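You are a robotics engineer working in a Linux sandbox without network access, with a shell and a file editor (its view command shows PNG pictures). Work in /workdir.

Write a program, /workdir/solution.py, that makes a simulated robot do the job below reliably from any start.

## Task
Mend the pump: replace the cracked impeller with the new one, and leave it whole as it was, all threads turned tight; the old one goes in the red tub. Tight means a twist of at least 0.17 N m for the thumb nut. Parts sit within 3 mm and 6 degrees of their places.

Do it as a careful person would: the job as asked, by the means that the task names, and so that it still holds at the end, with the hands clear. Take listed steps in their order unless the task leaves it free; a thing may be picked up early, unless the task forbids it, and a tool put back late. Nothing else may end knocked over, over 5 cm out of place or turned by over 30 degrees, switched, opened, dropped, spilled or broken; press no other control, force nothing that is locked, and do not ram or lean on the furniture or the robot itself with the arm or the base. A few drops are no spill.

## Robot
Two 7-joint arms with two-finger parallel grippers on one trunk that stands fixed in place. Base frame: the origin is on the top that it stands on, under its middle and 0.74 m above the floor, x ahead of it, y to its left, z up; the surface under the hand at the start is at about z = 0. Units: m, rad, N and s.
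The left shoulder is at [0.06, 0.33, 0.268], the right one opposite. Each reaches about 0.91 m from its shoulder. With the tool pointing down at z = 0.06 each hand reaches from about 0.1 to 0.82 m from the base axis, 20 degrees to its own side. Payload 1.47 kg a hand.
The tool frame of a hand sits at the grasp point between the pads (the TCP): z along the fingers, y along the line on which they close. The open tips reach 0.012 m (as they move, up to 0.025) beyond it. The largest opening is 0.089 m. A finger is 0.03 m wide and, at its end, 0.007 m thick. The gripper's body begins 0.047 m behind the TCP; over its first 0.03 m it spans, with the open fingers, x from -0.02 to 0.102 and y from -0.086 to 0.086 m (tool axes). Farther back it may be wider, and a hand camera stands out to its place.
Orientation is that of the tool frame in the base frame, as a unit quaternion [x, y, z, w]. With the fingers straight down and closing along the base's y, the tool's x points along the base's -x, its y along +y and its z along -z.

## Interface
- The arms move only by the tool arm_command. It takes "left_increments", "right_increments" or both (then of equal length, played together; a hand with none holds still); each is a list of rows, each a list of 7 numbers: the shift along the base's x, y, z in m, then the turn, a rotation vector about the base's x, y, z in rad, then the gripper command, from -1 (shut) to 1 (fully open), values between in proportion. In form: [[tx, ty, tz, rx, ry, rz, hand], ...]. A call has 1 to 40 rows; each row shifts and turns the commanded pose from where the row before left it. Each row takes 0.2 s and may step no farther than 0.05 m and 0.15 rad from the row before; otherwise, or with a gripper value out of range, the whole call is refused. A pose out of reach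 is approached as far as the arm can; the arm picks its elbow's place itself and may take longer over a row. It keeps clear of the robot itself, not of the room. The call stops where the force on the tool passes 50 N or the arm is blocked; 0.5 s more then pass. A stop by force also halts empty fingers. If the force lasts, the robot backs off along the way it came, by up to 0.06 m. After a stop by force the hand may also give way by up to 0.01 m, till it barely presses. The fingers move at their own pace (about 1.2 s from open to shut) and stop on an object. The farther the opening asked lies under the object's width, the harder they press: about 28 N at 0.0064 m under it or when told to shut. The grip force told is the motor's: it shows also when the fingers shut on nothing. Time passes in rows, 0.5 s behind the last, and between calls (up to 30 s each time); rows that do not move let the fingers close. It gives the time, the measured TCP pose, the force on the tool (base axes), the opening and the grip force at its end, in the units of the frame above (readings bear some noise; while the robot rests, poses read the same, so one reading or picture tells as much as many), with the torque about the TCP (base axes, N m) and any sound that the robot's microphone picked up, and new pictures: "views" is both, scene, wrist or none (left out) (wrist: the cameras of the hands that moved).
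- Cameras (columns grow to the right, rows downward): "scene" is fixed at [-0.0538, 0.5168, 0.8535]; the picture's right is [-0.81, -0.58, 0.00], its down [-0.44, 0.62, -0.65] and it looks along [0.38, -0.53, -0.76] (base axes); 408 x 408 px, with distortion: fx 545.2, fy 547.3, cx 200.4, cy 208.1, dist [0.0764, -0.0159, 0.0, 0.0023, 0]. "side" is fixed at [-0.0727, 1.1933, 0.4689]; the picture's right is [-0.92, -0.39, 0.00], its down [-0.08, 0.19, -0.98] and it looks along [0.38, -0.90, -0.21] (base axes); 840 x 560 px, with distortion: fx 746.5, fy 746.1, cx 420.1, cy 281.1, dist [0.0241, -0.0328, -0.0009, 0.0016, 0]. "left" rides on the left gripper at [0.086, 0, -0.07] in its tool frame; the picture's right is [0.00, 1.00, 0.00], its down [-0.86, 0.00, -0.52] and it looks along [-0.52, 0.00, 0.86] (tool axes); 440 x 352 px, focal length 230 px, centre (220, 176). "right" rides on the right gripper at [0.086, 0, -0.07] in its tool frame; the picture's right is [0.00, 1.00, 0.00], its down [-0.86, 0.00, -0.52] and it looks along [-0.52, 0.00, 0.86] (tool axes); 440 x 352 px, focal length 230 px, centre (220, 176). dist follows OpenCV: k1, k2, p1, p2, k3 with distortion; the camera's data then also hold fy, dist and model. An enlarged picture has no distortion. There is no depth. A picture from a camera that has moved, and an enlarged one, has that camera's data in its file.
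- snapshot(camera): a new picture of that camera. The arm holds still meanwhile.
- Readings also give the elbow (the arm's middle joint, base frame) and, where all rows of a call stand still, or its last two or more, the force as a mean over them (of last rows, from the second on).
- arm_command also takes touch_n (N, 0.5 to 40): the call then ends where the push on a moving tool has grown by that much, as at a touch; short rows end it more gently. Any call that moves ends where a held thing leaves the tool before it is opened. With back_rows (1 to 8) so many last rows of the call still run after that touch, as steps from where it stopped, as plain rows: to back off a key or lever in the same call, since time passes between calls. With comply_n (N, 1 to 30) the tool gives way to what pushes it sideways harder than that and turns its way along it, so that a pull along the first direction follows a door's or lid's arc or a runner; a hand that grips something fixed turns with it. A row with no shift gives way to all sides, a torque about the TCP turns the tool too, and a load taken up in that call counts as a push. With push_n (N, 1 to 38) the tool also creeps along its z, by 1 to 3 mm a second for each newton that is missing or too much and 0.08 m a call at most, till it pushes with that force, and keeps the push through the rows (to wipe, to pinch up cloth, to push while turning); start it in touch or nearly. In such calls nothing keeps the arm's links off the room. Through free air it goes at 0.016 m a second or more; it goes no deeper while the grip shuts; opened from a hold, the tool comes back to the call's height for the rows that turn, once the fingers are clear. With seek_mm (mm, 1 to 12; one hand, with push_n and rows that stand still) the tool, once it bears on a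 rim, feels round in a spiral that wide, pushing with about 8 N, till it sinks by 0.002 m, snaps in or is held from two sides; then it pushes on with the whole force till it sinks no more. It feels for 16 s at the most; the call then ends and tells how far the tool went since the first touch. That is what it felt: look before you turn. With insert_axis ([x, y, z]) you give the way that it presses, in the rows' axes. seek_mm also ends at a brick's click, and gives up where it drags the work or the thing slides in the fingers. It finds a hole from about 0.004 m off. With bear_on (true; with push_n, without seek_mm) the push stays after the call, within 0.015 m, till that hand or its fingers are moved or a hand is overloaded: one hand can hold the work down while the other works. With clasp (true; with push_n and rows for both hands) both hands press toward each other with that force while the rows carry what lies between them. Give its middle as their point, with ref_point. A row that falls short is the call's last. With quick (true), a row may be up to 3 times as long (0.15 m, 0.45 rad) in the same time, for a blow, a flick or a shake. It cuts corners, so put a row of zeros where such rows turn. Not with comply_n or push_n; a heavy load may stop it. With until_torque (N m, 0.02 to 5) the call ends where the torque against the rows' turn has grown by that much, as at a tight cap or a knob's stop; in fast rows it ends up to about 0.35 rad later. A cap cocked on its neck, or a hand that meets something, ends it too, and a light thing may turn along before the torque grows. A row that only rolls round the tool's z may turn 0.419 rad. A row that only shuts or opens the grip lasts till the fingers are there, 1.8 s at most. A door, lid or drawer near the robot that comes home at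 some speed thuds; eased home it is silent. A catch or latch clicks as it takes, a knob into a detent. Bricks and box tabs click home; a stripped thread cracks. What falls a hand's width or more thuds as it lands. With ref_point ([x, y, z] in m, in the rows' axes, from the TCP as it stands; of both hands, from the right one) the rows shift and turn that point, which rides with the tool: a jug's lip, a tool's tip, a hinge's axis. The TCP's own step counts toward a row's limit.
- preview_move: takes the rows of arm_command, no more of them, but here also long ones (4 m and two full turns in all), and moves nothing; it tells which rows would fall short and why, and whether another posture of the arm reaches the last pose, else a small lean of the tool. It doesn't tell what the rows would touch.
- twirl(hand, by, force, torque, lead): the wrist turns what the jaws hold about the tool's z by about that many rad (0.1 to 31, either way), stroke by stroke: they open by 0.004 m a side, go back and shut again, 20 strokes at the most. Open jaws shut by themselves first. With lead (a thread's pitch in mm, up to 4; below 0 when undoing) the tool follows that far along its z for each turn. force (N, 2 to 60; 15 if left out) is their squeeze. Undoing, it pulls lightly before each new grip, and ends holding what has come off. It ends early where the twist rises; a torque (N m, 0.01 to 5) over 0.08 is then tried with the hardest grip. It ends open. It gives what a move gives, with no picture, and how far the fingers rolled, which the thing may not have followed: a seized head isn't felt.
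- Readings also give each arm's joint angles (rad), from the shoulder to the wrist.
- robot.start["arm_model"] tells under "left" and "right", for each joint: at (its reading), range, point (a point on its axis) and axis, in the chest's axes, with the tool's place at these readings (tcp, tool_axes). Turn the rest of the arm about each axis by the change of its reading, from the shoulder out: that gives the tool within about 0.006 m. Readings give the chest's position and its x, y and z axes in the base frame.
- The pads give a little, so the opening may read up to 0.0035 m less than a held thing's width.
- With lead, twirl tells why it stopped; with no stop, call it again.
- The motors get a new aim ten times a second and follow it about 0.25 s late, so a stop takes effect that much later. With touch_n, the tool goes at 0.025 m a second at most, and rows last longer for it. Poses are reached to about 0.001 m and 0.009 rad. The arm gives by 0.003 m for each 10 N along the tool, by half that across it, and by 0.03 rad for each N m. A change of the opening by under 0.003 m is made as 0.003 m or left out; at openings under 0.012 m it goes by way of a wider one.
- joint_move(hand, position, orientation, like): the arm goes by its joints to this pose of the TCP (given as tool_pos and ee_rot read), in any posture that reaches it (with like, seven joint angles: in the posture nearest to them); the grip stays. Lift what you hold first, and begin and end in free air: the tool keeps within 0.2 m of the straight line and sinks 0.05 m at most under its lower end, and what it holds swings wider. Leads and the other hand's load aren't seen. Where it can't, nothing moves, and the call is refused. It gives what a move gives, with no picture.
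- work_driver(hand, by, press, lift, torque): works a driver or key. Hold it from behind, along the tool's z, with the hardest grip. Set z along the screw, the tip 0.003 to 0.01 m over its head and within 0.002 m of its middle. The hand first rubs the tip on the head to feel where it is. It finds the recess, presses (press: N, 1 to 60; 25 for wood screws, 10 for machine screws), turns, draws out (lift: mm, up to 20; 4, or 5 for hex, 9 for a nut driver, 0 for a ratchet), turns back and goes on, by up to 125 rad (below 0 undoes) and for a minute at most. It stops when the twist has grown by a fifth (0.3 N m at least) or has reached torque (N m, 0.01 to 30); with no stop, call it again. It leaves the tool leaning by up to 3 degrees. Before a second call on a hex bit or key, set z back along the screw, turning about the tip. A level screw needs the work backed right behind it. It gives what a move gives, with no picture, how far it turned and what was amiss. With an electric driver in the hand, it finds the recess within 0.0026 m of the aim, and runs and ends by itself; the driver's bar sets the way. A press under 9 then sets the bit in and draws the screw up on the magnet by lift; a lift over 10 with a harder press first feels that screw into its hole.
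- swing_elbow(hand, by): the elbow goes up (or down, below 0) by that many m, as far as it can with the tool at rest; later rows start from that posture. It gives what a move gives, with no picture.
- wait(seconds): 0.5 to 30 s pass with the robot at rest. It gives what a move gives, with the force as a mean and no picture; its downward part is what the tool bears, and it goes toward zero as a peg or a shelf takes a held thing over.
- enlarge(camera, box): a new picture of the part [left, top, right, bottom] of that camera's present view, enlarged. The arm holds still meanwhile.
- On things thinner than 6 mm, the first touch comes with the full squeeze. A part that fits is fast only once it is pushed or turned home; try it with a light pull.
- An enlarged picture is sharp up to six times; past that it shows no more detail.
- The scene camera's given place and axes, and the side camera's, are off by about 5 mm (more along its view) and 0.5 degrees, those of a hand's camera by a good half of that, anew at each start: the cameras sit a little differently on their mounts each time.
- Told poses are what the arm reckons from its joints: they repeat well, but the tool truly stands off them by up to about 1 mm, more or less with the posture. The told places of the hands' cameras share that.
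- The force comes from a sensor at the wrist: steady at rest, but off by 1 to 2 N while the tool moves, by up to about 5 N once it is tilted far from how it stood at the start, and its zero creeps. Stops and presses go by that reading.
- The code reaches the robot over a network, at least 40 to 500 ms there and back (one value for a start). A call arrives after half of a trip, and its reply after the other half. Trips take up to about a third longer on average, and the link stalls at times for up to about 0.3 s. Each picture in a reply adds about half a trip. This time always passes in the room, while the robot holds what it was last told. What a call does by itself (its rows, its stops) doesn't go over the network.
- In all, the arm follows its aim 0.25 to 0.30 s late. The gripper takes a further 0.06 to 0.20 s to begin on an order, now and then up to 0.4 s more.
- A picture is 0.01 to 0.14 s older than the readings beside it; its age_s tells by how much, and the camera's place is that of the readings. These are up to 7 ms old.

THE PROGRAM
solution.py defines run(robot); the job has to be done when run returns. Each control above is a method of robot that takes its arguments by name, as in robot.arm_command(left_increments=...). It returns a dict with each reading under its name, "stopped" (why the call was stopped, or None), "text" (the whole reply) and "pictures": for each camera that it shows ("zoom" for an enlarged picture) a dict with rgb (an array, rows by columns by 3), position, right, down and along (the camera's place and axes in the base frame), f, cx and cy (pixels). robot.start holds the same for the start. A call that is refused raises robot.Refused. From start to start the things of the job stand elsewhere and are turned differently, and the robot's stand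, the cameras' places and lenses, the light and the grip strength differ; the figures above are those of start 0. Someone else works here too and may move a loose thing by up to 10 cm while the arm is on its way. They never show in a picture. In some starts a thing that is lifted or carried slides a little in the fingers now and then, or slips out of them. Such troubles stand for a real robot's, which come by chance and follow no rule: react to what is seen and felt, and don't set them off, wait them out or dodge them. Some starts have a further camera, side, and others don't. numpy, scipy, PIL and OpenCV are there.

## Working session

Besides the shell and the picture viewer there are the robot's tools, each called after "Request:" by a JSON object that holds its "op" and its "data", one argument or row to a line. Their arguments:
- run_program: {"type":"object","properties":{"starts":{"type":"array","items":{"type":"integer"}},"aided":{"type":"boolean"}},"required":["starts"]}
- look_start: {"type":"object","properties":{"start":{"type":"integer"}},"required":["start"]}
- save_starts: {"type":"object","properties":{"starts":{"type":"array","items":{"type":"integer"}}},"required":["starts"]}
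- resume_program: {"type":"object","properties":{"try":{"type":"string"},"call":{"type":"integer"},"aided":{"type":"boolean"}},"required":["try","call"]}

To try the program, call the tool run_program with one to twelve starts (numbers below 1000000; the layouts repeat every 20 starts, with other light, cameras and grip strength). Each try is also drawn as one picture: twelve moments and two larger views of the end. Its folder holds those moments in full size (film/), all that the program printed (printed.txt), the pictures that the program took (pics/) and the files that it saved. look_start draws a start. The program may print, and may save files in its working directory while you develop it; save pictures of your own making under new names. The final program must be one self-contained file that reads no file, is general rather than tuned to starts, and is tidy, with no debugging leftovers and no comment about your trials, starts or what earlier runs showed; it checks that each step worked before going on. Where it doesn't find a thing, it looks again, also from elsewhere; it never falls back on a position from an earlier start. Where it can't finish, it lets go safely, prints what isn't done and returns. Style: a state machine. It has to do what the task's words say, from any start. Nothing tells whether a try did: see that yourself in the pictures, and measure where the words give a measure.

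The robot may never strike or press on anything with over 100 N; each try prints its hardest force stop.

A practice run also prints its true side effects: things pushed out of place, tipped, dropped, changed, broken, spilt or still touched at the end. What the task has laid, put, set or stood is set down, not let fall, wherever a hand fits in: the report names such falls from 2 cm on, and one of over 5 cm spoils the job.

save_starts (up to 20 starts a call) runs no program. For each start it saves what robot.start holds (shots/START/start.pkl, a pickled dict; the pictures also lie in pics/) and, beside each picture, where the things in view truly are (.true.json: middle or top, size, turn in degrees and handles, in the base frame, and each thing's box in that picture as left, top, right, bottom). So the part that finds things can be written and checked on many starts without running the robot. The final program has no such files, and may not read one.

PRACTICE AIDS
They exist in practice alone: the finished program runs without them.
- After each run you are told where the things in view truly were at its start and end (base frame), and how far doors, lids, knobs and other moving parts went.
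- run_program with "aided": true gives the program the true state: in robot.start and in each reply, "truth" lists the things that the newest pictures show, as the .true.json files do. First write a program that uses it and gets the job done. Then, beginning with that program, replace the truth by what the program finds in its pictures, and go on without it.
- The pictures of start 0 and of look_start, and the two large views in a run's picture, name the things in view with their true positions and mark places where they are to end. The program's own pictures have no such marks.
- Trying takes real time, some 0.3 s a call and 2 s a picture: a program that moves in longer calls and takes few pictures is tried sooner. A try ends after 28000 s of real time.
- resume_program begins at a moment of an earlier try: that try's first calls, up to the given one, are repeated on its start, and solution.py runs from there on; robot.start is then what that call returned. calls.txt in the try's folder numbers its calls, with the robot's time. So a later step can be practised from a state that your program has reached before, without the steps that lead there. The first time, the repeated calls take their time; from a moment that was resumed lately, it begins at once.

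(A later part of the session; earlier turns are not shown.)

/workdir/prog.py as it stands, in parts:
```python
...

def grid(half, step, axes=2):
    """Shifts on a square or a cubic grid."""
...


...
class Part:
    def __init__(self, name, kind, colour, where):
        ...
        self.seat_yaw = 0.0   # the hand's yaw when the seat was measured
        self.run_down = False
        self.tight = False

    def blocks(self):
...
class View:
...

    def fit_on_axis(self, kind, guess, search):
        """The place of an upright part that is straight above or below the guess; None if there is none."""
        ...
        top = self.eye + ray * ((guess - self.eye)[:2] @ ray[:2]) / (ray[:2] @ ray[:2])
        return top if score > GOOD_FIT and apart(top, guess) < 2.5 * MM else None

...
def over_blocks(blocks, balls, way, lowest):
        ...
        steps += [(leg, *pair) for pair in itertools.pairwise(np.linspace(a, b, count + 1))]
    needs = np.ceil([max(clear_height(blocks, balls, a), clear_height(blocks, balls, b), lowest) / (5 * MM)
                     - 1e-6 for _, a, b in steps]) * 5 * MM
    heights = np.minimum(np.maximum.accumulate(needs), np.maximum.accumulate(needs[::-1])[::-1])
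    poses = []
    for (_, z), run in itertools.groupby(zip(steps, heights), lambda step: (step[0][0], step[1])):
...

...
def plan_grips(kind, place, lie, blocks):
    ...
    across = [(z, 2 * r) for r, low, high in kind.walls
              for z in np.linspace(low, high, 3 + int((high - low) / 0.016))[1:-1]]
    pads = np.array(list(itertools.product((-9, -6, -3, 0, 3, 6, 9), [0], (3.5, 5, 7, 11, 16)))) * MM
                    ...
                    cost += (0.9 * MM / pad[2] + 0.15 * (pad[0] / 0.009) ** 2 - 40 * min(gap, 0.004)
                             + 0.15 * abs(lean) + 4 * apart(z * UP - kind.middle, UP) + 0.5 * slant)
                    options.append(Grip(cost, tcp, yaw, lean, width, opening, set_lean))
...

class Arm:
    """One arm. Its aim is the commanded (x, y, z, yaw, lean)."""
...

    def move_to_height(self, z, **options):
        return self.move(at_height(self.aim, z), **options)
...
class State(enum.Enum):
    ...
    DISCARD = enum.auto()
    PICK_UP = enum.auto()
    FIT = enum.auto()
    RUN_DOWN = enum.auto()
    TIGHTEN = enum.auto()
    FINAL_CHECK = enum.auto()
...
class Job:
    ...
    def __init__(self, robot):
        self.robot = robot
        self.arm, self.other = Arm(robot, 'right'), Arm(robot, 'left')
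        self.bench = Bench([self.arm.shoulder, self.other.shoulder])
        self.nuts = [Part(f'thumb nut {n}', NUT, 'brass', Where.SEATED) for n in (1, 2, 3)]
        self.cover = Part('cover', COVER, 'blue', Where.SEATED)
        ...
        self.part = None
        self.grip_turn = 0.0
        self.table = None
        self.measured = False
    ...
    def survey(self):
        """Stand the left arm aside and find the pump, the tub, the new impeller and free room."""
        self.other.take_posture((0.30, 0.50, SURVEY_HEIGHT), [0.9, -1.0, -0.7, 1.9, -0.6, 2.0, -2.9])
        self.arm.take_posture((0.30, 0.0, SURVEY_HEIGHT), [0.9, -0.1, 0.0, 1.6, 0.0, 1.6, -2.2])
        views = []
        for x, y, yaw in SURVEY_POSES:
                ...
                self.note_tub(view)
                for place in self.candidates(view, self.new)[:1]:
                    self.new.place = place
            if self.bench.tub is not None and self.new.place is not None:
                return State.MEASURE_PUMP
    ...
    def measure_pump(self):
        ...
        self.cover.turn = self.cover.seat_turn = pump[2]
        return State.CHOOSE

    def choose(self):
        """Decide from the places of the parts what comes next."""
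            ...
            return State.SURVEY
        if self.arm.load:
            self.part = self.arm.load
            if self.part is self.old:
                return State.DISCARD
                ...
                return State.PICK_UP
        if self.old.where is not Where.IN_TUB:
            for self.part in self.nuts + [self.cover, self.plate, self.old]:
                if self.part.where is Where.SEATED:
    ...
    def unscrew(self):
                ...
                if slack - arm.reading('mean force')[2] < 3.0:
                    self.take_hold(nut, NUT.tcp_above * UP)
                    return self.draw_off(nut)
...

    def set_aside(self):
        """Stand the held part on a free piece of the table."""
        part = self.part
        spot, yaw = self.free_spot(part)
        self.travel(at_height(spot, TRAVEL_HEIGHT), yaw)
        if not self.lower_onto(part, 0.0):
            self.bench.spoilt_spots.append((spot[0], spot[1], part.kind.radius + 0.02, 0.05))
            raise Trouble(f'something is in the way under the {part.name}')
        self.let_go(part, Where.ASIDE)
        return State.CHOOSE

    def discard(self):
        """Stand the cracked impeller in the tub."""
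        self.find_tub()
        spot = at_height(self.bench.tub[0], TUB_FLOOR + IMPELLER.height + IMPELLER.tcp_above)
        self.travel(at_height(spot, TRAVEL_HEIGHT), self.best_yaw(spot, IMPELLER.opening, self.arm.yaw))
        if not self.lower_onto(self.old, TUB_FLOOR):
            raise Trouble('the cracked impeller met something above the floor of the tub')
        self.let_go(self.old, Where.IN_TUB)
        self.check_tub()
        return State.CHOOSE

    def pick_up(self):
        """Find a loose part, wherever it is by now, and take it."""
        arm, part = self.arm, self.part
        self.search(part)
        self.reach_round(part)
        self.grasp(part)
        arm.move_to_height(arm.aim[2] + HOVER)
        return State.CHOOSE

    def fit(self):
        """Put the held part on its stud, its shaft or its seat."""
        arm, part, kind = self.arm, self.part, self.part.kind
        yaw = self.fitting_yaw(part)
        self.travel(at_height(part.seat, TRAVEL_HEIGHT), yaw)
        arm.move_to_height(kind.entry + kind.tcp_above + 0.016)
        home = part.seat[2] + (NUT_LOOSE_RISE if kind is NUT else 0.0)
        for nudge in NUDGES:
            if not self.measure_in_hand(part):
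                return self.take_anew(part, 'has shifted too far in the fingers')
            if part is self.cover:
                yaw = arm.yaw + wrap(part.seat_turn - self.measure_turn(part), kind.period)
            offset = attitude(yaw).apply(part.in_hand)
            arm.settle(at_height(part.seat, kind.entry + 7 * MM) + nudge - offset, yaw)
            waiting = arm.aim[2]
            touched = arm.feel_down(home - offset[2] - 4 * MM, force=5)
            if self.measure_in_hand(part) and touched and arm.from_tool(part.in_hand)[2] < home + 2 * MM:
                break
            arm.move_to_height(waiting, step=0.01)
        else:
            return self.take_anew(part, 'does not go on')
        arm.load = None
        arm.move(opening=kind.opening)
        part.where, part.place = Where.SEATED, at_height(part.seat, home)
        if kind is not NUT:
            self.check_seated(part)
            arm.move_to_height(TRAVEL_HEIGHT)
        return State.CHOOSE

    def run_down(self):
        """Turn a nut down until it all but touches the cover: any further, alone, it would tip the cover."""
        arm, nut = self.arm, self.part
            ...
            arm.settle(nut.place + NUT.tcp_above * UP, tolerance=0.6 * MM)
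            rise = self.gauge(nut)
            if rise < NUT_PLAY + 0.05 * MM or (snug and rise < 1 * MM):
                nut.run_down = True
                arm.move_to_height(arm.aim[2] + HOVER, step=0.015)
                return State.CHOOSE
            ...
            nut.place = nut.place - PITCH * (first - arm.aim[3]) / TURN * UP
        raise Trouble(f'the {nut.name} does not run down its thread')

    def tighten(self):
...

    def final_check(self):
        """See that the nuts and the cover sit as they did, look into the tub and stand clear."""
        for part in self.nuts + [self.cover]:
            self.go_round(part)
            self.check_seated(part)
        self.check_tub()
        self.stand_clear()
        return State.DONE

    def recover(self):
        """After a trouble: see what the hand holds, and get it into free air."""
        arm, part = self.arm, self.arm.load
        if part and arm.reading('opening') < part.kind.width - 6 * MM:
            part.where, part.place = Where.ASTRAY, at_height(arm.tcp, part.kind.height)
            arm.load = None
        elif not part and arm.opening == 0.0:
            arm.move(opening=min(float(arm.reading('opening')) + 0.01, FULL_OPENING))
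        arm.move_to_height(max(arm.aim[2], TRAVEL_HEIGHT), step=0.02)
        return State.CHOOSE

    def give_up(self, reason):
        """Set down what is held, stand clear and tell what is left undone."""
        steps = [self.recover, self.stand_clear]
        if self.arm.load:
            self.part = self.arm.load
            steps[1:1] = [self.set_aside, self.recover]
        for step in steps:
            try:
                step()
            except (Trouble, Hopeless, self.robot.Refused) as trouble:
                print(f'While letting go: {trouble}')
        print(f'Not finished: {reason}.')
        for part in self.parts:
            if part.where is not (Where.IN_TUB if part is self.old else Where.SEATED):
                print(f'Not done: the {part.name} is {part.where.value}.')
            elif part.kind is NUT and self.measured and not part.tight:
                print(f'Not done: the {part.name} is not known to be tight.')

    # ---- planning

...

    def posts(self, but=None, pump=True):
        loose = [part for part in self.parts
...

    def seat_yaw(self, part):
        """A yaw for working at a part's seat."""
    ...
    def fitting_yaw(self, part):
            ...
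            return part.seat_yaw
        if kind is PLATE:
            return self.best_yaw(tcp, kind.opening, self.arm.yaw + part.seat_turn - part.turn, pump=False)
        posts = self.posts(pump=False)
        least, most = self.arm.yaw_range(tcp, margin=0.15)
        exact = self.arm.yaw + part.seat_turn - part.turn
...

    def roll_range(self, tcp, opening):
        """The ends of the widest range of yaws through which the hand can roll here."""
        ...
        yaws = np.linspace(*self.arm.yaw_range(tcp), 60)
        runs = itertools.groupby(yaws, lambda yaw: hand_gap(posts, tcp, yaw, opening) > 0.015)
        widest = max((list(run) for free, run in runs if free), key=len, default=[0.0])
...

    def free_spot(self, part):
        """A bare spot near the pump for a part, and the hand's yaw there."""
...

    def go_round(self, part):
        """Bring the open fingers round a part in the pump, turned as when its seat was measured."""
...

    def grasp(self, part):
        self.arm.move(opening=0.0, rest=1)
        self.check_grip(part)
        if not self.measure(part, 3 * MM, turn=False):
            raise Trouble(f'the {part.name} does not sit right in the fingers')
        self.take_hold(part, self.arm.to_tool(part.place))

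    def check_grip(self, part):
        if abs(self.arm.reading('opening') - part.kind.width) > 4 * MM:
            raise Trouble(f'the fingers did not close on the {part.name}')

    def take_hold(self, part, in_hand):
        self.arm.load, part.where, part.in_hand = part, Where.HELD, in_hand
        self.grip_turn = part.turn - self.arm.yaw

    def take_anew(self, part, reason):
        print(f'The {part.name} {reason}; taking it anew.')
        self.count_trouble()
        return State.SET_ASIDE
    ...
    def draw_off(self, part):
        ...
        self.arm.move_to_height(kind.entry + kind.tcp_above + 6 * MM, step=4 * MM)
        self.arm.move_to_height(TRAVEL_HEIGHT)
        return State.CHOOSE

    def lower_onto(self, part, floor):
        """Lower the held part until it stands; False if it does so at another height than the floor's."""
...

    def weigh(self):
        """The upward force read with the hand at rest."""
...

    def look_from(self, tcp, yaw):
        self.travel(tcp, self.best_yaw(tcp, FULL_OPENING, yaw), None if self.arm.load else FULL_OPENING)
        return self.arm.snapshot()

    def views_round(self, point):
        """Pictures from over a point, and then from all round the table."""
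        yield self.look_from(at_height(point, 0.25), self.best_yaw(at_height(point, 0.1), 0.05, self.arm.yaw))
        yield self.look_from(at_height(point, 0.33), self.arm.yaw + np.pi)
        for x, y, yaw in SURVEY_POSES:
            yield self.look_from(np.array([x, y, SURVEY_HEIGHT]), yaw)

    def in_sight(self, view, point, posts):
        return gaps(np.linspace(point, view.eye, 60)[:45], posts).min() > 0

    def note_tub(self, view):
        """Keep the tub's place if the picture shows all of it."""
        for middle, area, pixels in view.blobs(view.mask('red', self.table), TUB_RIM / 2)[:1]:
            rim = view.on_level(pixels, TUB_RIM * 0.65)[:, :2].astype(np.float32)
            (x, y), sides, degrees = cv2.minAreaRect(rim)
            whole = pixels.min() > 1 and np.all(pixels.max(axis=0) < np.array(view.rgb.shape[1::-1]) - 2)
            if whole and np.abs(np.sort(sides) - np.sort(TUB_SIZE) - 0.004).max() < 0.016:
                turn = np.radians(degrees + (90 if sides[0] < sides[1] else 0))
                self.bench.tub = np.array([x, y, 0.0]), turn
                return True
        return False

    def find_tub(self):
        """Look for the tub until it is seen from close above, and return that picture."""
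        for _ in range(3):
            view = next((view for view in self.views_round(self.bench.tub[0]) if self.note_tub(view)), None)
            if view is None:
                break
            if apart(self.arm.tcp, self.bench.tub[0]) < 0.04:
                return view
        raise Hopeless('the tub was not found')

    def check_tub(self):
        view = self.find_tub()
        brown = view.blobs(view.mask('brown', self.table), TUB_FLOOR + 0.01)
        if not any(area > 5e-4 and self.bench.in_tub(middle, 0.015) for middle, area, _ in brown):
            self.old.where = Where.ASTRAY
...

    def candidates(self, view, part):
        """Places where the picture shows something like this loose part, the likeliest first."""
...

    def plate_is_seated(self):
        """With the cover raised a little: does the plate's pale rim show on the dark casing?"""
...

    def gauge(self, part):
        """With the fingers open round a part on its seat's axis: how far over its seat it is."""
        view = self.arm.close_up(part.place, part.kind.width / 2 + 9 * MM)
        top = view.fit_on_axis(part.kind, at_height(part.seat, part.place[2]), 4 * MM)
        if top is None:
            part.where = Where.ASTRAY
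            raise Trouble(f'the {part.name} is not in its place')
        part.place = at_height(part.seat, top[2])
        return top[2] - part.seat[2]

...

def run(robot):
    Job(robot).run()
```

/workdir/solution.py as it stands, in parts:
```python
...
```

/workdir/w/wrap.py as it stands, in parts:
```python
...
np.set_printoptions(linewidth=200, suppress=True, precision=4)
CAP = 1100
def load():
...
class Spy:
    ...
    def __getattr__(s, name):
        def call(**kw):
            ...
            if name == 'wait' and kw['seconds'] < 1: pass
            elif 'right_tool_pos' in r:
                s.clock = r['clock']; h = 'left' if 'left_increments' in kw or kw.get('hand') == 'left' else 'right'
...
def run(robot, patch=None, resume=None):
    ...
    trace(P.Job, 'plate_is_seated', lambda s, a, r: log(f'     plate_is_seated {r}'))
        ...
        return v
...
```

```bash
cd /workdir && cat > /tmp/e2.py <<'E'
import sys; sys.path.insert(0,'tools')
from ed import Ed
e=Ed()
e.rep("4 * apart(z * UP - kind.middle, UP)","4 * abs(z - kind.middle[2])")
e.rep("3 + int((high - low) / 0.016)","3 + int((high - low) / 0.008)")
e.rep("""    needs = np.ceil([max(clear_height(blocks, balls, a), clear_height(blocks, balls, b), lowest) / (5 * MM)
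                     - 1e-6 for _, a, b in steps]) * 5 * MM
    heights = np.minimum(np.maximum.accumulate(needs), np.maximum.accumulate(needs[::-1])[::-1])
""","""    needs = np.array([max(clear_height(blocks, balls, a), clear_height(blocks, balls, b), lowest)
                      for _, a, b in steps])
    needs += (needs.max(initial=0.0) - needs) % 0.04
    heights = np.minimum(np.maximum.accumulate(needs), np.maximum.accumulate(needs[::-1])[::-1]).round(4)
""")
e.rep("def grid(half, step, axes=2):",'''def turn_of(rotation):
    return bearing(np.zeros(3), rotation.apply([1.0, 0.0, 0.0]))


def grid(half, step, axes=2):''')
e.between("class Arm:","    def move_to_height(self",'''def increments(poses):
    """The shifts and turns that lead from each pose to the next."""
    return [[*(b - a)[:3], *(attitude(*b[3:]) * attitude(*a[3:]).inv()).as_rotvec()]
            for a, b in itertools.pairwise(poses)]


class Arm:
    """One arm. A pose is (x, y, z, yaw, lean) of the TCP; the aim is the commanded one."""

    def __init__(self, robot, side):
        self.robot, self.side = robot, side
        self.reply = robot.start
        self.shoulder = (np.array(robot.start['arm_model'][side]['point'][0])
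                         + robot.start['chest position'])[:2]
        self.outward = np.sign(self.shoulder[1])
        self.aim = np.r_[self.tcp, 0.0, 0.0]
        self.wrist_middle = 0.0
        self.opening = FULL_OPENING
        self.hold = None
        self.mount = np.zeros(6)
        self.lens = robot.start['pictures'][side]
        self.lens_place = self.to_tool(self.lens['position'])
        self.lens_axes = self.rotation.inv().apply([self.lens[axis] for axis in ('right', 'down', 'along')])

    def reading(self, name):
        return np.array(self.reply[f'{self.side}_{name}'])

    @property
    def tcp(self):
        return self.reading('tool_pos')

    @property
    def rotation(self):
        return Rotation.from_quat(self.reading('ee_rot'))

    @property
    def yaw(self):
        return self.pose_near(self.aim)[3]

    def pose_near(self, near):
        """The measured pose, with its yaw counted from that of a pose near it."""
        across, closing = self.rotation.apply(np.eye(3)[:2])
        yaw = near[3] + wrap(np.arctan2(-closing[0], closing[1]) - near[3])
        return np.r_[self.tcp, yaw, np.arcsin(across[2]) if near[4] else 0.0]

    def to_tool(self, point):
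        return self.rotation.inv().apply(point - self.tcp)

    def from_tool(self, point):
        return self.tcp + self.rotation.apply(point)

    def note_wrist(self):
        if self.aim[4] == 0:
            self.wrist_middle = (self.yaw - self.outward * self.reading('joint angles')[6]
                                 - bearing(self.shoulder, self.tcp))

    def yaw_range(self, point, margin=0.0):
        """The least and the greatest yaw that the wrist allows with the hand over this point."""
        middle = self.wrist_middle + bearing(self.shoulder, point)
        return middle - WRIST_LIMIT + margin, middle + WRIST_LIMIT - margin

    def has_lost_hold(self):
        return self.hold is not None and self.reading('opening') < self.hold.width - 6 * MM

    def take_posture(self, out, joints):
        """Go by the joints to a pose high over the table, this far out to the arm's own side."""
        point = np.array([0.30, self.outward * out, SURVEY_HEIGHT])
        self.reply = self.robot.joint_move(hand=self.side, position=point.tolist(),
                                           orientation=attitude(0.0).as_quat().tolist(), like=joints)
        self.aim = np.r_[point, 0.0, 0.0]
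        self.note_wrist()
        if np.linalg.norm(self.tcp - point) > 0.02:
            self.aim = self.pose_near(self.aim)
            raise Trouble(f'the {self.side} arm did not reach its posture')

    def reaches(self, poses):
        """Whether the arm can go through these poses."""
        rows = [[*row, 0.0] for a, b in itertools.pairwise([self.aim, *poses])
                for row in increments(np.linspace(a, b, 2 + int(abs(b[3] - a[3]) / 1.2)))]
        preview = self.robot.preview_move(**{f'{self.side}_increments': np.round(rows, 5).tolist()})
        return f'{self.side} hand would fall short' not in preview

    def move(self, point=None, yaw=None, lean=None, opening=None, step=0.04, roll=0.41, rest=0, **guard):
        """Set the fingers, go straight to a pose and rest some rows; True if the guard ended it."""
        start, goal = self.aim.copy(), self.aim.copy()
        for index, value in ((slice(3), point), (3, yaw), (4, lean)):
            if value is not None:
                goal[index] = value
        way = goal - start
        rolling = np.abs(way[[0, 1, 2, 4]]).max() < 5e-5 and goal[4] == 0
        count = int(np.ceil(max(np.linalg.norm(way[:3]) / step,
                                np.hypot(*way[3:]) / (roll if rolling else 0.14)) - 1e-2))
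        poses = [np.r_[pose[:3].round(4), pose[3:].round(3)] for pose in np.linspace(start, goal, count + 1)]
        rows = increments(poses) + [[0.0] * 6] * rest
        if opening is not None and opening != self.opening:
            self.opening = opening
            rows.insert(0, [0.0] * 6)
        stopped = self.play(rows, guard)
        self.aim, reached = poses[-1], self.pose_near((start + goal) / 2)
        if stopped and 'the measured one' in stopped + self.reply['text']:
            self.aim = reached
        elif stopped:
            weights = np.array([1, 1, 1, 0.01, 0.01]) * way
            self.aim = start + way * np.clip((reached - start) @ weights / max(way @ weights, 1e-12), 0, 1)
        short = np.linalg.norm(self.tcp - self.aim[:3]) > 0.012 or abs(reached[4] - self.aim[4]) > 0.1
        if short:
            self.aim = reached
        self.note_wrist()
        if self.has_lost_hold():
            raise Trouble(f'the {self.hold.part.name} has slipped out of the hand')
        if stopped and (not guard or 'left the tool' in stopped):
            raise Trouble(f'the arm was stopped: {stopped}')
        if short:
            raise Trouble('the arm fell short of its aim')
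        return bool(stopped)

    def play(self, rows, guard):
        grip = min(2 * self.opening / FULL_OPENING - 1, 1.0)
        for first in range(0, len(rows), 40):
            chunk = [[round(float(value), 5) for value in (*row, grip)] for row in rows[first:first + 40]]
            self.reply = self.robot.arm_command(**{f'{self.side}_increments': chunk}, **guard)
            if self.reply['stopped']:
                return self.reply['stopped']
        return None

    def straighten(self):
        """Take out the tilt that a stop may have left the hand with."""
        error = (attitude(*self.aim[3:]) * self.rotation.inv()).as_rotvec()
        count = int(np.ceil(np.linalg.norm(error) / 0.1))
        if np.linalg.norm(error) > 0.025:
            self.play([[0.0, 0.0, 0.0, *error / count]] * count, {})

    def backed_off(self):
        """The pose a little way back along the fingers."""
        return self.aim - np.r_[attitude(*self.aim[3:]).apply(HOVER * UP), 0.0, 0.0]

''')
e.rep("    PICK_UP = enum.auto()\n","    PICK_UP = enum.auto()\n    SEARCH = enum.auto()\n    RETRIEVE = enum.auto()\n")
e.rep("""        self.arm, self.other = Arm(robot, 'right'), Arm(robot, 'left')
        self.bench = Bench([self.arm.shoulder, self.other.shoulder])
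""","""        self.right, self.left = Arm(robot, 'right'), Arm(robot, 'left')
        self.arm = self.right
        self.bench = Bench([self.right.shoulder, self.left.shoulder])
""")
e.rep("        self.grip_turn = 0.0\n        self.table","        self.table")
e.rep("""        self.other.take_posture((0.30, 0.50, SURVEY_HEIGHT), [0.9, -1.0, -0.7, 1.9, -0.6, 2.0, -2.9])
        self.arm.take_posture((0.30, 0.0, SURVEY_HEIGHT), [0.9, -0.1, 0.0, 1.6, 0.0, 1.6, -2.2])
""","""        self.call_on(self.right)
""")
e.rep("""                for place in self.candidates(view, self.new)[:1]:
                    self.new.place = place
""","""                self.note_standing(view, self.new)
""")
e.between("        if self.arm.load:\n            self.part = self.arm.load\n            if self.part is self.old","        if self.old.where is not Where.IN_TUB:\n            for self.part",'''        if self.arm.hold:
            self.part = self.arm.hold.part
            if self.arm.hold.makeshift:
                return State.SET_ASIDE
            if self.part is self.old:
                return State.DISCARD
            return State.FIT if self.part is self.next_to_fit() else State.SET_ASIDE
        for self.part in self.parts:
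            if self.part.where is Where.ASTRAY:
                return State.SEARCH
''')
e.rep("self.take_hold(nut, NUT.tcp_above * UP)","self.take_hold(nut, arm.from_tool(NUT.tcp_above * UP), spin(nut.turn))")
e.method('set_aside','''    def set_aside(self):
        """Set the held part down on a free piece of the table."""
        part, hold = self.part, self.arm.hold
        for tcp, yaw in itertools.islice(self.free_spots(hold), 40):
            if self.try_travel(tcp + CARRY_HEIGHT * UP, yaw, hold.lean, then=tcp):
                break
        else:
            raise Hopeless(f'there is no room on the table for the {part.name}')
        if not self.lower(tcp[2]):
            self.bench.spoilt_spots.append(block(tcp, 0.05, part.kind.radius + 0.02))
            raise Trouble(f'something is in the way under the {part.name}')
        self.let_go(Where.ASTRAY if hold.makeshift else Where.ASIDE)
        if hold.makeshift:
            self.call_on(self.right)
        return State.CHOOSE
''')
e.method('discard','''    def discard(self):
        """Stand the cracked impeller in the tub."""
        self.find_tub()
        tcp = at_height(self.bench.tub[0], TUB_FLOOR + self.arm.hold.cloud[:, 2].max())
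        self.travel(tcp + CARRY_HEIGHT * UP, self.best_yaw(tcp, IMPELLER.opening, self.arm.yaw))
        if not self.lower(tcp[2]):
            raise Trouble('the cracked impeller met something above the floor of the tub')
        self.let_go(Where.IN_TUB)
        self.check_tub()
        return State.CHOOSE
''')
e.method('pick_up','''    def pick_up(self):
        """Take a part that stands on the table, where it was left or near by."""
        arm, part, kind = self.arm, self.part, self.part.kind
        view = next(self.views_round(part.place))
        self.note_tub(view)
        part.where = Where.ASTRAY
        if not (self.note_standing(view, part) and self.stands_free(part)):
            raise Trouble(f'the {part.name} does not stand where it was left')
        tcp = part.place + kind.tcp_above * UP
        wish = arm.yaw if kind is NUT else part.seat_yaw + part.turn - part.seat_turn
        yaw = self.best_yaw(tcp, kind.opening, wish)
        part.misses.append(attitude(yaw))
        self.reach_round(part, yaw, 12 * MM, SURE_FIT if part.lie is None else GOOD_FIT)
        self.grasp(part)
        arm.move_to_height(arm.aim[2] + HOVER, step=0.02)
        return State.CHOOSE

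    def search(self):
        """Look all round for a part that has gone astray, and see how it lies."""
        part, tried = self.part, []
        for view in self.views_round(part.place):
            self.note_tub(view)
            for guess in self.candidates(view, part)[:4]:
                if any(np.linalg.norm(guess - other) < 0.02 for other in tried):
                    continue
                tried.append(guess)
                if not self.inspect(part, guess):
                    continue
                standing = part.lie.apply(UP)[2] > 0.985 and abs(part.place[2] - part.kind.height) < 3 * MM
                if not standing or len(part.misses) > 1 or not self.stands_free(part):
                    return State.RETRIEVE
                part.where, part.place = Where.ASIDE, at_height(part.place, part.kind.height)
                return State.CHOOSE
        raise Hopeless(f'the {part.name} was not found')

    def retrieve(self):
        """Take a fallen part with either hand, in a grip that lets it be set down more upright."""
        part = self.part
        self.count_trouble()
        grip = self.come_to_grip(part) or self.come_to_grip(part, self.left)
        if grip is None:
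            if part is not self.old or not self.bench.in_tub(part.place, 0.0):
                raise Trouble(f'no hand can get at the {part.name}')
            part.where = Where.IN_TUB
            self.call_on(self.right)
            return State.CHOOSE
        arm = self.arm
        part.misses.append(attitude(grip.yaw, grip.lean))
        arm.settle(arm.aim[:3].copy(), tolerance=0.8 * MM)
        arm.move(grip.tcp, step=3 * MM, touch_n=4)
        if np.linalg.norm(arm.tcp - grip.tcp) > 4 * MM:
            raise Trouble(f'a finger met something at the {part.name}')
        arm.move(opening=0.0, rest=1)
        self.check_grip(part, grip.width)
        self.take_hold(part, part.place, part.lie, grip.set_lean)
        arm.move_to_height(arm.aim[2] + 8 * MM, step=4 * MM)
        if arm.move(arm.backed_off()[:3], step=5 * MM, touch_n=12):
            arm.hold, part.where = None, Where.ASTRAY
            raise Trouble(f'the {part.name} is caught on something')
        return State.CHOOSE
''')
e.rep("        self.run_down = False\n        self.tight = False\n","        self.misses = []      # rotations of the hand in which it could not be taken\n        self.run_down = False\n        self.tight = False\n")
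e.rep("""        self.travel(at_height(part.seat, TRAVEL_HEIGHT), yaw)
        arm.move_to_height(kind.entry + kind.tcp_above + 0.016)
""","""        self.travel(at_height(part.seat, kind.entry + hold.place[2] + CLEARANCE), yaw)
""")
e.rep("        arm, part, kind = self.arm, self.part, self.part.kind\n        yaw = self.fitting_yaw(part)","        arm, hold, part, kind = self.arm, self.arm.hold, self.part, self.part.kind\n        yaw = self.fitting_yaw(part)")
e.rep("attitude(yaw).apply(part.in_hand)","attitude(yaw).apply(hold.place)")
e.rep("touched and arm.from_tool(part.in_hand)[2]","touched and arm.from_tool(hold.place)[2]")
e.between("        arm.load = None\n        arm.move(opening=kind.opening)","    def run_down",'''        arm.hold = None
        arm.move(opening=kind.opening)
        part.where, part.place = Where.SEATED, at_height(part.seat, home)
        rise = self.gauge(part)
        if rise is None or abs(part.place[2] - home) > 2.5 * MM:
            part.where = Where.ASTRAY
            raise Trouble(f'the {part.name} does not sit down in its place')
        if kind is not NUT:
            part.place = part.seat
            arm.move_to_height(arm.aim[2] + HOVER)
        return State.CHOOSE

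''')
e.rep("""            rise = self.gauge(nut)
            if rise < NUT_PLAY""","""            rise = self.gauge(nut)
            if rise is None:
                raise Trouble(f'the {nut.name} is not seen on its stud')
            if rise < NUT_PLAY""")
e.rep("""        raise Trouble(f'the {nut.name} does not run down its thread')
""","""        print(f'The {nut.name} does not run down its thread; starting it anew.')
        self.count_trouble()
        return State.UNSCREW
""")
e.between("    def final_check(self):","        print(f'Not finished",'''    def final_check(self):
        """See that the nuts sit as low as they did, look into the tub and stand clear."""
        for nut in self.nuts:
            self.go_round(nut)
            rise = self.gauge(nut)
            if rise is None or rise > 2 * MM:
                nut.run_down = nut.tight = False
                raise Trouble(f'the {nut.name} does not sit down in its place')
        self.check_tub()
        self.stand_clear()
        return State.DONE

    def recover(self):
        """After a trouble: see what the hand holds, and get it into free air."""
        arm, hold = self.arm, self.arm.hold
        arm.rest(3)
        if arm.has_lost_hold():
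            hold.part.where, hold.part.place = Where.ASTRAY, at_height(arm.tcp, hold.part.kind.height)
            arm.hold = None
        elif not hold and arm.opening == 0.0:
            arm.move(opening=min(float(arm.reading('opening')) + 0.012, FULL_OPENING))
        if arm.aim[2] < FREE_HEIGHT and arm.reaches([arm.backed_off()]):
            arm.move(arm.backed_off()[:3], step=0.01)
        arm.straighten()
        if arm is self.left and not arm.hold:
            self.call_on(self.right)
        return State.CHOOSE

    def give_up(self, reason):
        """Set down what is held, stand clear and tell what is left undone."""
        for step in (self.recover, self.set_aside, self.stand_clear):
            try:
                if self.arm.hold:
                    self.part, self.arm.hold.lean = self.arm.hold.part, 0.0
                if self.arm.hold or step != self.set_aside:
                    step()
            except (Trouble, Hopeless, self.robot.Refused) as trouble:
                print(f'While letting go: {trouble}')
''')
e.between("    def posts(self, but=None","    def seat_yaw(self",'''    def blocks(self, pump=True):
        """What is in the hand's way, with or without the pump."""
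        bench, shown = self.bench, (Where.ASIDE, Where.SEATED) if pump else (Where.ASIDE,)
        blocks = bench.tall_blocks() + bench.tub_blocks() + bench.spoilt_spots
        for part in self.parts:
            if part.where in shown and part.place is not None:
                blocks += part.blocks()
        return blocks + (bench.pump_blocks() if pump else [])

    def handy(self, points, arm, slack=0.0):
        """Whether this arm's hand moves freely over each of the points."""
        reach, other = apart(points, arm.shoulder), apart(points, arm.shoulder * [1, -1])
        return np.min([reach - 0.26, 0.62 - reach, other - 0.24, points[..., 0] - 0.13], axis=0) > -slack

    def stands_free(self, part):
        """Whether the right hand can take an upright part on the table in the usual grip."""
        tcp, opening = part.place + part.kind.tcp_above * UP, part.kind.opening
        return (self.handy(tcp, self.right, slack=0.06)
                and hand_gap(self.blocks(), tcp, self.best_yaw(tcp, opening, 0.0), opening) > 3 * MM)

    def best_yaw(self, tcp, opening, wish, lean=0.0, pump=True):
        """A yaw for the hand at this place: with room round it, and else near the wished one."""
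        blocks = self.blocks(pump)
        least, most = self.arm.yaw_range(tcp, margin=0.35)
        yaws = wish + np.arange(-48, 49) * TURN / 16
        yaws = yaws[(least < yaws) & (yaws < most)]
        room = np.array([hand_gap(blocks, tcp, yaw, opening, lean) for yaw in yaws])
        return yaws[(np.minimum(room, 0.02) - 0.002 * np.abs(wrap(yaws - wish))).argmax()]

''')
e.between("        if kind is PLATE:\n            return self.best_yaw","    def roll_range",'''        exact = self.arm.yaw + part.seat_turn - self.turn_in_hand()
        if kind is PLATE:
            return self.best_yaw(tcp, kind.opening, exact, pump=False)
        blocks = self.blocks(pump=False)
        least, most = self.arm.yaw_range(tcp, margin=0.15)
        yaws = [yaw for yaw in exact + np.arange(-12, 13) * kind.period if least < yaw < most]
        wish = exact if part is self.cover else part.seat_yaw
        return max(yaws, key=lambda yaw: min(hand_gap(blocks, tcp, yaw, kind.opening), 0.01)
                   - 0.001 * abs(wrap(yaw - wish)))

    def turn_in_hand(self):
        return turn_of(self.arm.rotation * self.arm.hold.rotation)

''')
e.rep("        posts = self.posts(pump=False)\n        yaws = np.linspace(*self.arm.yaw_range(tcp), 60)","        blocks = self.blocks(pump=False)\n        yaws = np.linspace(*self.arm.yaw_range(tcp), 60)")
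e.rep("lambda yaw: hand_gap(posts, tcp, yaw, opening) > 0.015)","lambda yaw: hand_gap(blocks, tcp, yaw, opening) > CLEARANCE)")
e.between("    def free_spot(self, part):","    def go_round(self",'''    def free_spots(self, hold):
        """Places of the TCP and yaws for setting the held part down, the nearest roomy ones first."""
        arm, cells, blocks = self.arm, self.bench.cells, self.blocks()
        room = self.bench.room(blocks) - hold.part.kind.radius
        fits = ((room > 0.025) & self.handy(cells, arm) & self.handy(cells, self.right)
                & (apart(cells, self.bench.pump) > 0.16)
                & (apart(cells, arm.shoulder) > 0.26 + 0.2 * np.sin(hold.lean)))
        cost = apart(cells, arm.tcp) - 4 * np.minimum(room, 0.11 if hold.makeshift else 0.055)
        balls = self.balls(hold.width)
        standing = (balls[:, 3] - attitude(0.0, hold.lean).apply(balls[:, :3])[:, 2]).max()
        for spot in cells[fits][cost[fits].argsort()][::11]:
            tcp = at_height(spot, standing)
            outward = bearing(arm.shoulder, spot) + np.pi * (hold.lean > 0)
            yaw = self.best_yaw(tcp, hold.width + 0.016, outward if abs(hold.lean) > 0.3 else arm.yaw, hold.lean)
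            if hand_gap(blocks, tcp, yaw, hold.width + 0.016, hold.lean) > 0.018:
                yield tcp, yaw

    def balls(self, opening):
        """Balls that cover the hand and what it holds."""
        hold = self.arm.hold
        if hold is None:
            return hand_balls(opening)
        return np.vstack([hand_balls(hold.width), np.pad(hold.cloud, [(0, 0), (0, 1)])])

    # ---- moving

    def call_on(self, arm):
        """Stand the other arm aside, and bring this one into its working posture."""
        if self.arm.aim[2] < 0.3:
            self.stand_clear()
        other = self.left if arm is self.right else self.right
        other.take_posture(0.50, [0.9, -1.0, -0.7, 1.9, -0.6, 2.0, -2.9])
        self.arm = arm
        arm.take_posture(0.0, [0.9, -0.1, 0.0, 1.6, 0.0, 1.6, -2.2])

    def try_travel(self, tcp, yaw, lean=0.0, opening=None, then=None):
        """Go over everything to a pose, with a load no higher than need be; False if there is no way.

        With `then`, the hand must be able to go on to that place.
        """
        arm, goal = self.arm, np.r_[tcp, yaw, lean]
        blocks = [found for found in self.blocks() if found[-1] < SURVEY_HEIGHT]
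        balls = self.balls(max(arm.opening, opening or 0.0))
        first, last = np.r_[arm.aim[:4], 0.0], np.r_[tcp, yaw, 0.0]
        detours = [[], [np.r_[first[:3], yaw, 0.0]], [np.r_[tcp, first[3], 0.0]],
                   [np.r_[OPEN_SPACE, first[3], 0.0], np.r_[OPEN_SPACE, yaw, 0.0]]]
        low, high = sorted([first[2], last[2]])
        for lowest in [low] if arm.hold else [high, low]:
            routes = [over_blocks(blocks, balls, [arm.aim, first, *detour, last, goal], lowest)
                      for detour in detours]
            for route in sorted(routes, key=lambda poses: max(*np.array(poses)[:, 2], FREE_HEIGHT) // 0.02):
                if arm.reaches(route + ([] if then is None else [np.r_[then, yaw, lean]])):
                    for index, pose in enumerate(route):
                        arm.move(pose[:3], *pose[3:], opening=opening if index or len(route) == 1 else None,
                                 step=0.02 if arm.hold else 0.04)
                    return True
        return False

    def travel(self, tcp, yaw, opening=None):
        if not self.try_travel(tcp, yaw, opening=opening):
            raise Trouble('the arm finds no way to its next place')

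    def stand_clear(self):
        spot = np.array([0.30, 0.15 * self.arm.outward, 0.36])
        self.travel(spot, self.best_yaw(spot, FULL_OPENING, 0.0))

    def come_to_grip(self, part, arm=None):
        """Bring a hand before the best grip on a fallen part that it can reach; None if there is none."""
        grips = plan_grips(part.kind, part.place, part.lie, self.blocks())
        grips.sort(key=lambda grip: grip.cost + sum((attitude(grip.yaw, grip.lean) * miss.inv()).magnitude() < 0.3
                                                    for miss in part.misses))
        if grips and arm:
            self.call_on(arm)
        least, most = self.arm.yaw_range(part.place)
        for grip in grips[:60]:
            yaw = (least + most) / 2 + wrap(grip.yaw - (least + most) / 2)
            before = grip.tcp - attitude(yaw, grip.lean).apply(HOVER * UP)
            if least < yaw < most and self.try_travel(before, yaw, grip.lean, grip.opening, then=grip.tcp):
                return grip
        return None

    def reach_round(self, part, yaw, search, least=GOOD_FIT):
        """Bring the open fingers down round an upright part, measuring it on the way."""
        arm, kind = self.arm, part.kind
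        grip_height = kind.tcp_above * UP
        self.travel(part.place + grip_height + HOVER * UP, yaw, kind.opening)
        if self.measure(part, search) < least:
            raise Trouble(f'the {part.name} is not seen where it should be')
        arm.settle(part.place + grip_height + HOVER * UP, tolerance=0.6 * MM)
        if arm.feel_down(part.place[2] + kind.tcp_above, step=5 * MM):
            raise Trouble(f'a finger met something at the {part.name}')
        if self.measure(part, 3 * MM, turn=False) < GOOD_FIT:
            raise Trouble(f'the {part.name} is not between the fingers')
        arm.settle(part.place + grip_height)

''')
e.between("    def grasp(self, part):","    def take_anew",'''    def grasp(self, part):
        self.arm.move(opening=0.0, rest=1)
        self.check_grip(part)
        if self.measure(part, 3 * MM, turn=False) < GOOD_FIT:
            raise Trouble(f'the {part.name} does not sit right in the fingers')
        self.take_hold(part, part.place, spin(part.turn))

    def check_grip(self, part, width=None):
        if abs(self.arm.reading('opening') - (width or part.kind.width)) > 4 * MM:
            raise Trouble(f'the fingers did not close on the {part.name}')

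    def take_hold(self, part, place, rotation, set_lean=None):
        arm = self.arm
        arm.hold = Hold(part, arm.to_tool(place), arm.rotation.inv() * rotation,
                        float(arm.reading('opening')), set_lean)
        part.where, part.lie, part.misses = Where.HELD, None, []

''')
e.rep("        self.arm.move_to_height(TRAVEL_HEIGHT)\n        return State.CHOOSE\n\n    def lower_onto","        return State.CHOOSE\n\n    def lower_onto")
e.between("    def lower_onto","    def weigh",'''    def lower(self, z):
        """Lower the held part until it stands; False if it does so with the TCP well over this height."""
        arm = self.arm
        if not arm.feel_down(z + 0.012, step=5 * MM):
            arm.feel_down(z - 0.035, force=3)
        early = arm.tcp[2] - z
        if early > 0.014:
            arm.hold.place -= arm.rotation.inv().apply(early * UP)
        return early <= 0.014

    def let_go(self, where):
        arm, hold, part = self.arm, self.arm.hold, self.arm.hold.part
        floor = TUB_FLOOR if where is Where.IN_TUB else 0.0
        part.place = at_height(arm.from_tool(hold.place), floor + part.kind.height)
        part.where, part.turn, arm.hold = where, self.turn_in_hand(), None
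        arm.move(opening=min(hold.width + 0.016, FULL_OPENING), rest=3 if hold.makeshift else 0)
        arm.move_to_height(arm.aim[2] + HOVER, step=0.015)

''')
e.between("    def look_from(self","    def note_tub",'''    def look_from(self, tcp, yaw):
        """A picture from this place or, if that is out of reach, from the nearest handy one."""
        opening = None if self.arm.hold else FULL_OPENING
        if not self.try_travel(tcp, self.best_yaw(tcp, FULL_OPENING, yaw), opening=opening):
            cells = self.bench.cells[self.handy(self.bench.cells, self.arm)]
            near = at_height(cells[apart(cells, tcp).argmin()], tcp[2])
            self.travel(near, self.best_yaw(near, FULL_OPENING, bearing(near, tcp)), opening)
        return self.arm.snapshot()

    def views_round(self, point, height=0.25):
        """Pictures from over a point, and then from all round the table."""
        yield self.look_from(at_height(point, height), self.best_yaw(at_height(point, 0.1), 0.05, self.arm.yaw))
        yield self.look_from(at_height(point, 0.33), self.arm.yaw + np.pi)
        for x, y, yaw in SURVEY_POSES:
            yield self.look_from(np.array([x, y, SURVEY_HEIGHT]), yaw)

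    def views_of(self, point, half):
        """Up to three enlarged pictures of a point, from directions as far apart as can be."""
        arm, blocks = self.arm, self.blocks()
        cells = self.bench.cells[::8, ::8][self.handy(self.bench.cells[::8, ::8], arm, slack=0.03)]
        options = []
        for cell, rise in itertools.product(cells[apart(cells, point).argsort()[:40]], (0.0, 0.1)):
            tcp = at_height(cell, max(point[2] + 0.14, FREE_HEIGHT) + rise)
            for yaw in np.linspace(*arm.yaw_range(tcp, margin=0.3), 14):
                ray = point - tcp - attitude(yaw).apply(arm.lens_place)
                right, down, ahead = arm.lens_axes @ attitude(yaw).inv().apply(unit(ray))
                if (abs(right) < 0.55 * ahead and -0.5 * ahead < down < 0.15 * ahead
                        and gaps(point - np.linspace(0.03, 0.8, 60)[:, None] * ray, blocks).min() > 2 * MM
                        and hand_gap(blocks, tcp, yaw, 0.06) > 0.02):
                    options.append((tcp, yaw, ray))
        views = []

        def merit(option):
            ray = option[2]
            spread = [np.linalg.norm(unit(ray) - unit(point - view.eye)) for view in views]
            return min([0.8, *spread]) - 2 * np.linalg.norm(ray) - 0.5 * abs(unit(ray)[2] + 0.85)

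        for _ in range(min(len(options), 10)):
            options.sort(key=merit)
            tcp, yaw, _ = options.pop()
            if len(views) < 3 and self.try_travel(tcp, yaw, opening=0.06):
                views.append(arm.close_up(point, half))
        return views

    def inspect(self, part, guess):
        """Find out from close by how a loose part lies; False if it is not near the guess."""
        kind = part.kind
        for _ in range(2):
            views = self.views_of(guess, 0.04 + kind.radius)
            if len(views) < 2:
                return False
            aim, guess = guess, find_middle(views, [self.own_mask(view, part) for view in views], guess, kind.size)
            if np.linalg.norm(guess - aim) < 0.025:
                break
        place, lie, score = fit_lie(views, kind, guess)
        if score > GOOD_FIT:
            part.place, part.lie = place, lie
        return score > GOOD_FIT

''')
e.rep("self.views_round(self.bench.tub[0]) if","self.views_round(self.bench.tub[0], 0.19) if")
e.rep("if apart(self.arm.tcp, self.bench.tub[0]) < 0.04:","if apart(self.arm.tcp, self.bench.tub[0]) < 0.06:")
e.between("    def candidates(self","    def plate_is_seated",'''    def own_mask(self, view, part):
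        """Where the picture has the part's colour, other known parts of that colour left out."""
        mask = view.mask(part.colour, self.table)
        for other in self.parts:
            known = other.where in (Where.SEATED, Where.ASIDE) and other.place is not None
            if known and other is not part and other.colour == part.colour:
                outline = view.pixels(other.place + other.kind.cloud * [1.2, 1.2, 1]).astype(np.int32)
                cv2.fillConvexPoly(mask, cv2.convexHull(outline), 0)
        return mask

    def candidates(self, view, part):
        """The middles of what looks like this loose part in the picture, the likeliest first."""
        kind, found = part.kind, []
        for middle, area, _ in view.blobs(self.own_mask(view, part), 0.4 * kind.height):
            ray = np.linspace(view.eye, middle, 120)
            clear = np.cumprod(gaps(ray, self.bench.pump_blocks()) > 0).sum()
            middle = ray[max(clear - 3, 0)] if clear < len(ray) else middle
            share = area * (clear / len(ray)) ** 2 / (np.pi * kind.size ** 2)
            if (0.2 < share < 3 and gaps(ray[:clear], self.bench.tall_blocks()).min(initial=1.0) > 0
                    and -0.08 < middle[0] < 0.68 and abs(middle[1]) < 0.65 and apart(middle, view.eye) < 0.5):
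                found.append((abs(share - 1) if part.place is None else apart(middle, part.place), middle))
        return [middle for _, middle in sorted(found, key=lambda candidate: candidate[0])]

    def note_standing(self, view, part):
        """Keep the place of the likeliest candidate for a part that stands on the table, if there is one."""
        for middle in self.candidates(view, part):
            if middle[2] < part.kind.height and middle[0] > 0.03:
                part.place = at_height(middle, part.kind.height)
                return True
        return False

    def measure(self, part, search, turn=True):
        """Measure an upright part from close by; how well it fits there."""
        kind = part.kind
        with_marks = turn and kind.marks is not None
        view = self.arm.close_up(part.place - (0.015 * UP if with_marks else 0),
                                 search + (kind.radius if with_marks else kind.width / 2 + 6 * MM))
        place, score = view.fit_top(kind, part.place, search)
        if score > GOOD_FIT:
            part.place = place
            if with_marks:
                part.turn = view.fit_marks(kind, place, part.turn)[1]
        return score

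    def measure_in_hand(self, part):
        """Measure how far the held part has slid down the fingers; False if it is not held well."""
        arm, hold, kind = self.arm, self.arm.hold, part.kind
        view = arm.close_up(arm.from_tool(hold.place), kind.width / 2 + 0.012)
        top = view.fit_on_axis(kind, arm.from_tool(hold.place), 8 * MM, 1.5 * MM)
        if top is None:
            return False
        hold.place[2] = arm.to_tool(top)[2]
        return -3 * MM < hold.place[2] - kind.tcp_above < 7 * MM

    def measure_turn(self, part):
        place = self.arm.from_tool(self.arm.hold.place)
        view = self.arm.close_up(place - 0.03 * UP, 0.055)
        return view.fit_marks(part.kind, place, self.turn_in_hand())[1]

''')
e.rep("def fit_on_axis(self, kind, guess, search):","def fit_on_axis(self, kind, guess, search, off_axis):")
e.rep("apart(top, guess) < 2.5 * MM else None","apart(top, guess) < off_axis else None")
e.between("    def gauge(self","\n\ndef run(robot)",'''    def gauge(self, part):
        """With the fingers open round a part: how far over its seat it is; None if it is not there."""
        view = self.arm.close_up(part.place, part.kind.width / 2 + 9 * MM)
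        top = view.fit_on_axis(part.kind, at_height(part.seat, part.place[2]), 4 * MM, 2.5 * MM)
        if top is None:
            return None
        part.place = at_height(part.seat, top[2])
        return top[2] - part.seat[2]
''')
e.save()
E
python3 /tmp/e2.py && python3 -m pyflakes prog.py 2>/dev/null; grep -n "posts\|\.load\b\|in_hand\b\|TRAVEL_HEIGHT\|self.other\|check_seated" prog.py | grep -v measure_in_hand; python3 -c "import prog"; wc -l prog.py
```

```text
1302:        exact = self.arm.yaw + part.seat_turn - self.turn_in_hand()
1312:    def turn_in_hand(self):
1492:        part.where, part.turn, arm.hold = where, self.turn_in_hand(), None
1666:        return view.fit_marks(part.kind, place, self.turn_in_hand())[1]
1689 prog.py
```

```bash
cd /workdir && python3 - <<'E'
import sys; sys.path.insert(0,'tools')
from ed import Ed
e=Ed('/workdir/w/wrap.py')
e.rep("CAP = 1100","CAP = 3500")
e.rep("np.round(a[0].in_hand*1e3,2)","np.round(s.arm.hold.place*1e3,2)")
e.rep("{a[0].name} {r*1e3:.2f}'","{a[0].name} {None if r is None else round(r*1e3,2)}'")
e.rep("            elif 'right_tool_pos' in r:","""            elif name == 'preview_move':
                if 'every row' not in r['text']: s._log(f"  #{s.n} preview {r['text'][:150]}")
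            elif 'right_tool_pos' in r:""")
e.rep("    view = P.Arm.view\n","""    fit_lie = P.fit_lie
    def fl(views, kind, middle):
        t0 = time.time(); place, lie, score = fit_lie(views, kind, middle)
        mid = place + lie.apply(kind.middle); tilt = np.degrees(np.arccos(lie.apply([0, 0, 1.])[2]))
        near = min(spy.truth, key=lambda t: np.linalg.norm(np.array(t['centre']) - mid), default=None)
        tr = '' if near is None else f"truth {near['name']} err={np.round((mid - near['centre'])*1e3,1)} tilt={near['tilt']}"
        log(f'     LIE {kn(kind)} #{spy.n} n={len(views)} mid={mid.round(3)} vote={np.round((middle-mid)*1e3)} tilt={tilt:.0f} s={score:.2f} {tr} {time.time()-t0:.0f}s')
        with open(f'lie_{spy.n}.pkl', 'wb') as g: pickle.dump(dict(kind=kn(kind), middle=middle, views=shots[-len(views):], place=place, lie=lie.as_quat(), score=score, near=near), g)
        return place, lie, score
    P.fit_lie = fl
    trace(P.Job, 'come_to_grip', lambda s, a, r: log(f'     GRIP {s.arm.side} #{spy.n} ' + ('None' if r is None else f'cost={r.cost:.2f} yaw={s.arm.aim[3]:.2f} lean={np.degrees(r.lean):.0f}>{np.degrees(r.set_lean):.0f} w={r.width*1e3:.0f} tcp={r.tcp.round(3)}')))
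    shots = []
    view = P.Arm.view
""")
e.rep("        if picture is not self.lens:\n","        if picture is not self.lens:\n            shots.append(spy.n)\n")
e.s+='''

def drops(chance, per_part=2, kinds=None, seed=None):
    """Harness only: open the fingers somewhere on a carry, to practise the recovery."""
    def patch(P, spy, log):
        rng = np.random.default_rng(seed); P.TROUBLES_ALLOWED = 70
        play = P.Arm.play; st = dict(hold=None, left=None, count={})
        def pl(self, rows, guard):
            h = self.hold
            if h is not st['hold']:
                st['hold'], st['left'] = h, None
                if h and not h.makeshift and st['count'].get(h.part.name, 0) < per_part and rng.random() < chance and (kinds is None or any(k in h.part.name for k in kinds)):
                    st['left'] = rng.uniform(0.0, 0.16)
            if h and st['left'] is not None and not guard and rows:
                run = np.cumsum(np.linalg.norm(np.array(rows)[:, :2], axis=1) * (self.aim[2] > 0.12))
                if run[-1] > st['left']:
                    k = int(np.searchsorted(run, st['left'])); st['left'] = None
                    st['count'][h.part.name] = st['count'].get(h.part.name, 0) + 1
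                    rows = rows + [[0.0] * 6] * 6; wide = 2 * min(h.width + 0.012, .089) / .089 - 1
                    allrows = [[*map(float, r), wide if k <= i < k + 3 else -1.0] for i, r in enumerate(rows)]
                    log(f'     DROP {h.part.name} #{spy.n} at {(self.aim[:3] + np.array(rows)[:k+1, :3].sum(axis=0)).round(3)}')
                    for first in range(0, len(allrows), 40):
                        self.reply = self.robot.arm_command(**{f'{self.side}_increments': allrows[first:first + 40]})
                        if self.reply['stopped']: return self.reply['stopped']
                    return None
                st['left'] -= run[-1]
            return play(self, rows, guard)
        P.Arm.play = pl
    return patch
'''
e.save()
E
cat > w/sol_drop.py <<'E'
import sys; sys.path.insert(0,'/workdir/w')
import wrap
def run(robot): wrap.run(robot, wrap.drops(0.7, 1))
E
cp w/sol_drop.py solution.py
cat > tools/rec.sh <<'E'
#!/bin/bash
# rec.sh run... : the recovery story of runs
for r in "$@"; do echo "== $r"; grep -hE "DROP|LIE|GRIP|SAY|Error" /workdir/runs/$r/log.txt | grep -v "is tight\|slipped out" | sed 's/^ *//; s/thumb //; s/0\./\./g; s/  */ /g; s/\[ /[/g' | cut -c1-${W:-150}; done
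E
chmod +x tools/rec.sh
```

```text
(no output)
```

Request:
{"op": "run_program", "data": {
  "starts": [23],
  "aided": true
}}

```text
start 23: the program ran to its end; ended at 2220 s after 1304 calls; force stops 1, the hardest at 52 N; side effects: none; picture: runs/039_start23/film.png
truly, at the start (base frame, m): new impeller middle [0.241, -0.086, 0.018], turned -134.0 degrees; inlet plate middle [0.274, 0.05, 0.097], turned -90.0 degrees; pump cover middle [0.287, 0.05, 0.116], turned -90.0 degrees; thumb nut middle [0.326, 0.05, 0.11], turned -90.0 degrees; thumb nut middle [0.248, 0.095, 0.11], turned -90.0 degrees; thumb nut middle [0.248, 0.005, 0.11], turned -90.0 degrees; cracked impeller middle [0.274, 0.05, 0.088], turned -90.0 degrees; red tub top [0.334, -0.331, 0.004], turned -92.0 degrees; leaflet middle [0.533, 0.062, 0.133], turned -75.0 degrees; red tub middle [0.334, -0.331, 0.018], turned -92.0 degrees
truly, at the end (base frame, m): new impeller middle [0.274, 0.05, 0.088], turned 90.0 degrees; inlet plate middle [0.275, 0.05, 0.097], turned 22.0 degrees; pump cover middle [0.288, 0.05, 0.116], turned -90.0 degrees; thumb nut middle [0.326, 0.05, 0.11], turned 146.0 degrees; thumb nut middle [0.248, 0.095, 0.11], turned 38.0 degrees; thumb nut middle [0.248, 0.005, 0.11], turned 177.0 degrees; cracked impeller middle [0.334, -0.335, 0.022], turned 160.0 degrees; red tub top [0.334, -0.331, 0.004], turned -92.0 degrees; red tub middle [0.334, -0.331, 0.018], turned -92.0 degrees; leaflet middle [0.533, 0.062, 0.133], turned -75.0 degrees
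ipped out of the hand / 197:SET_ASIDE: the cover has slipped out of the hand / 220:RETRIEVE: no hand can get at the cover / 282:SEARCH: the arm was stopped: stopped in row 21 (right hand): the force on the tool passed  / 363:DISCARD: the cracked impeller has slipped out of the hand / 385:RETRIEVE: no hand can get at the cracked impeller / 496:FIT: the new impeller has slipped out of the hand / 632:FIT: the inlet plate has slipped out of the hand / 722:RETRIEVE: no hand can get at the inlet plate
```

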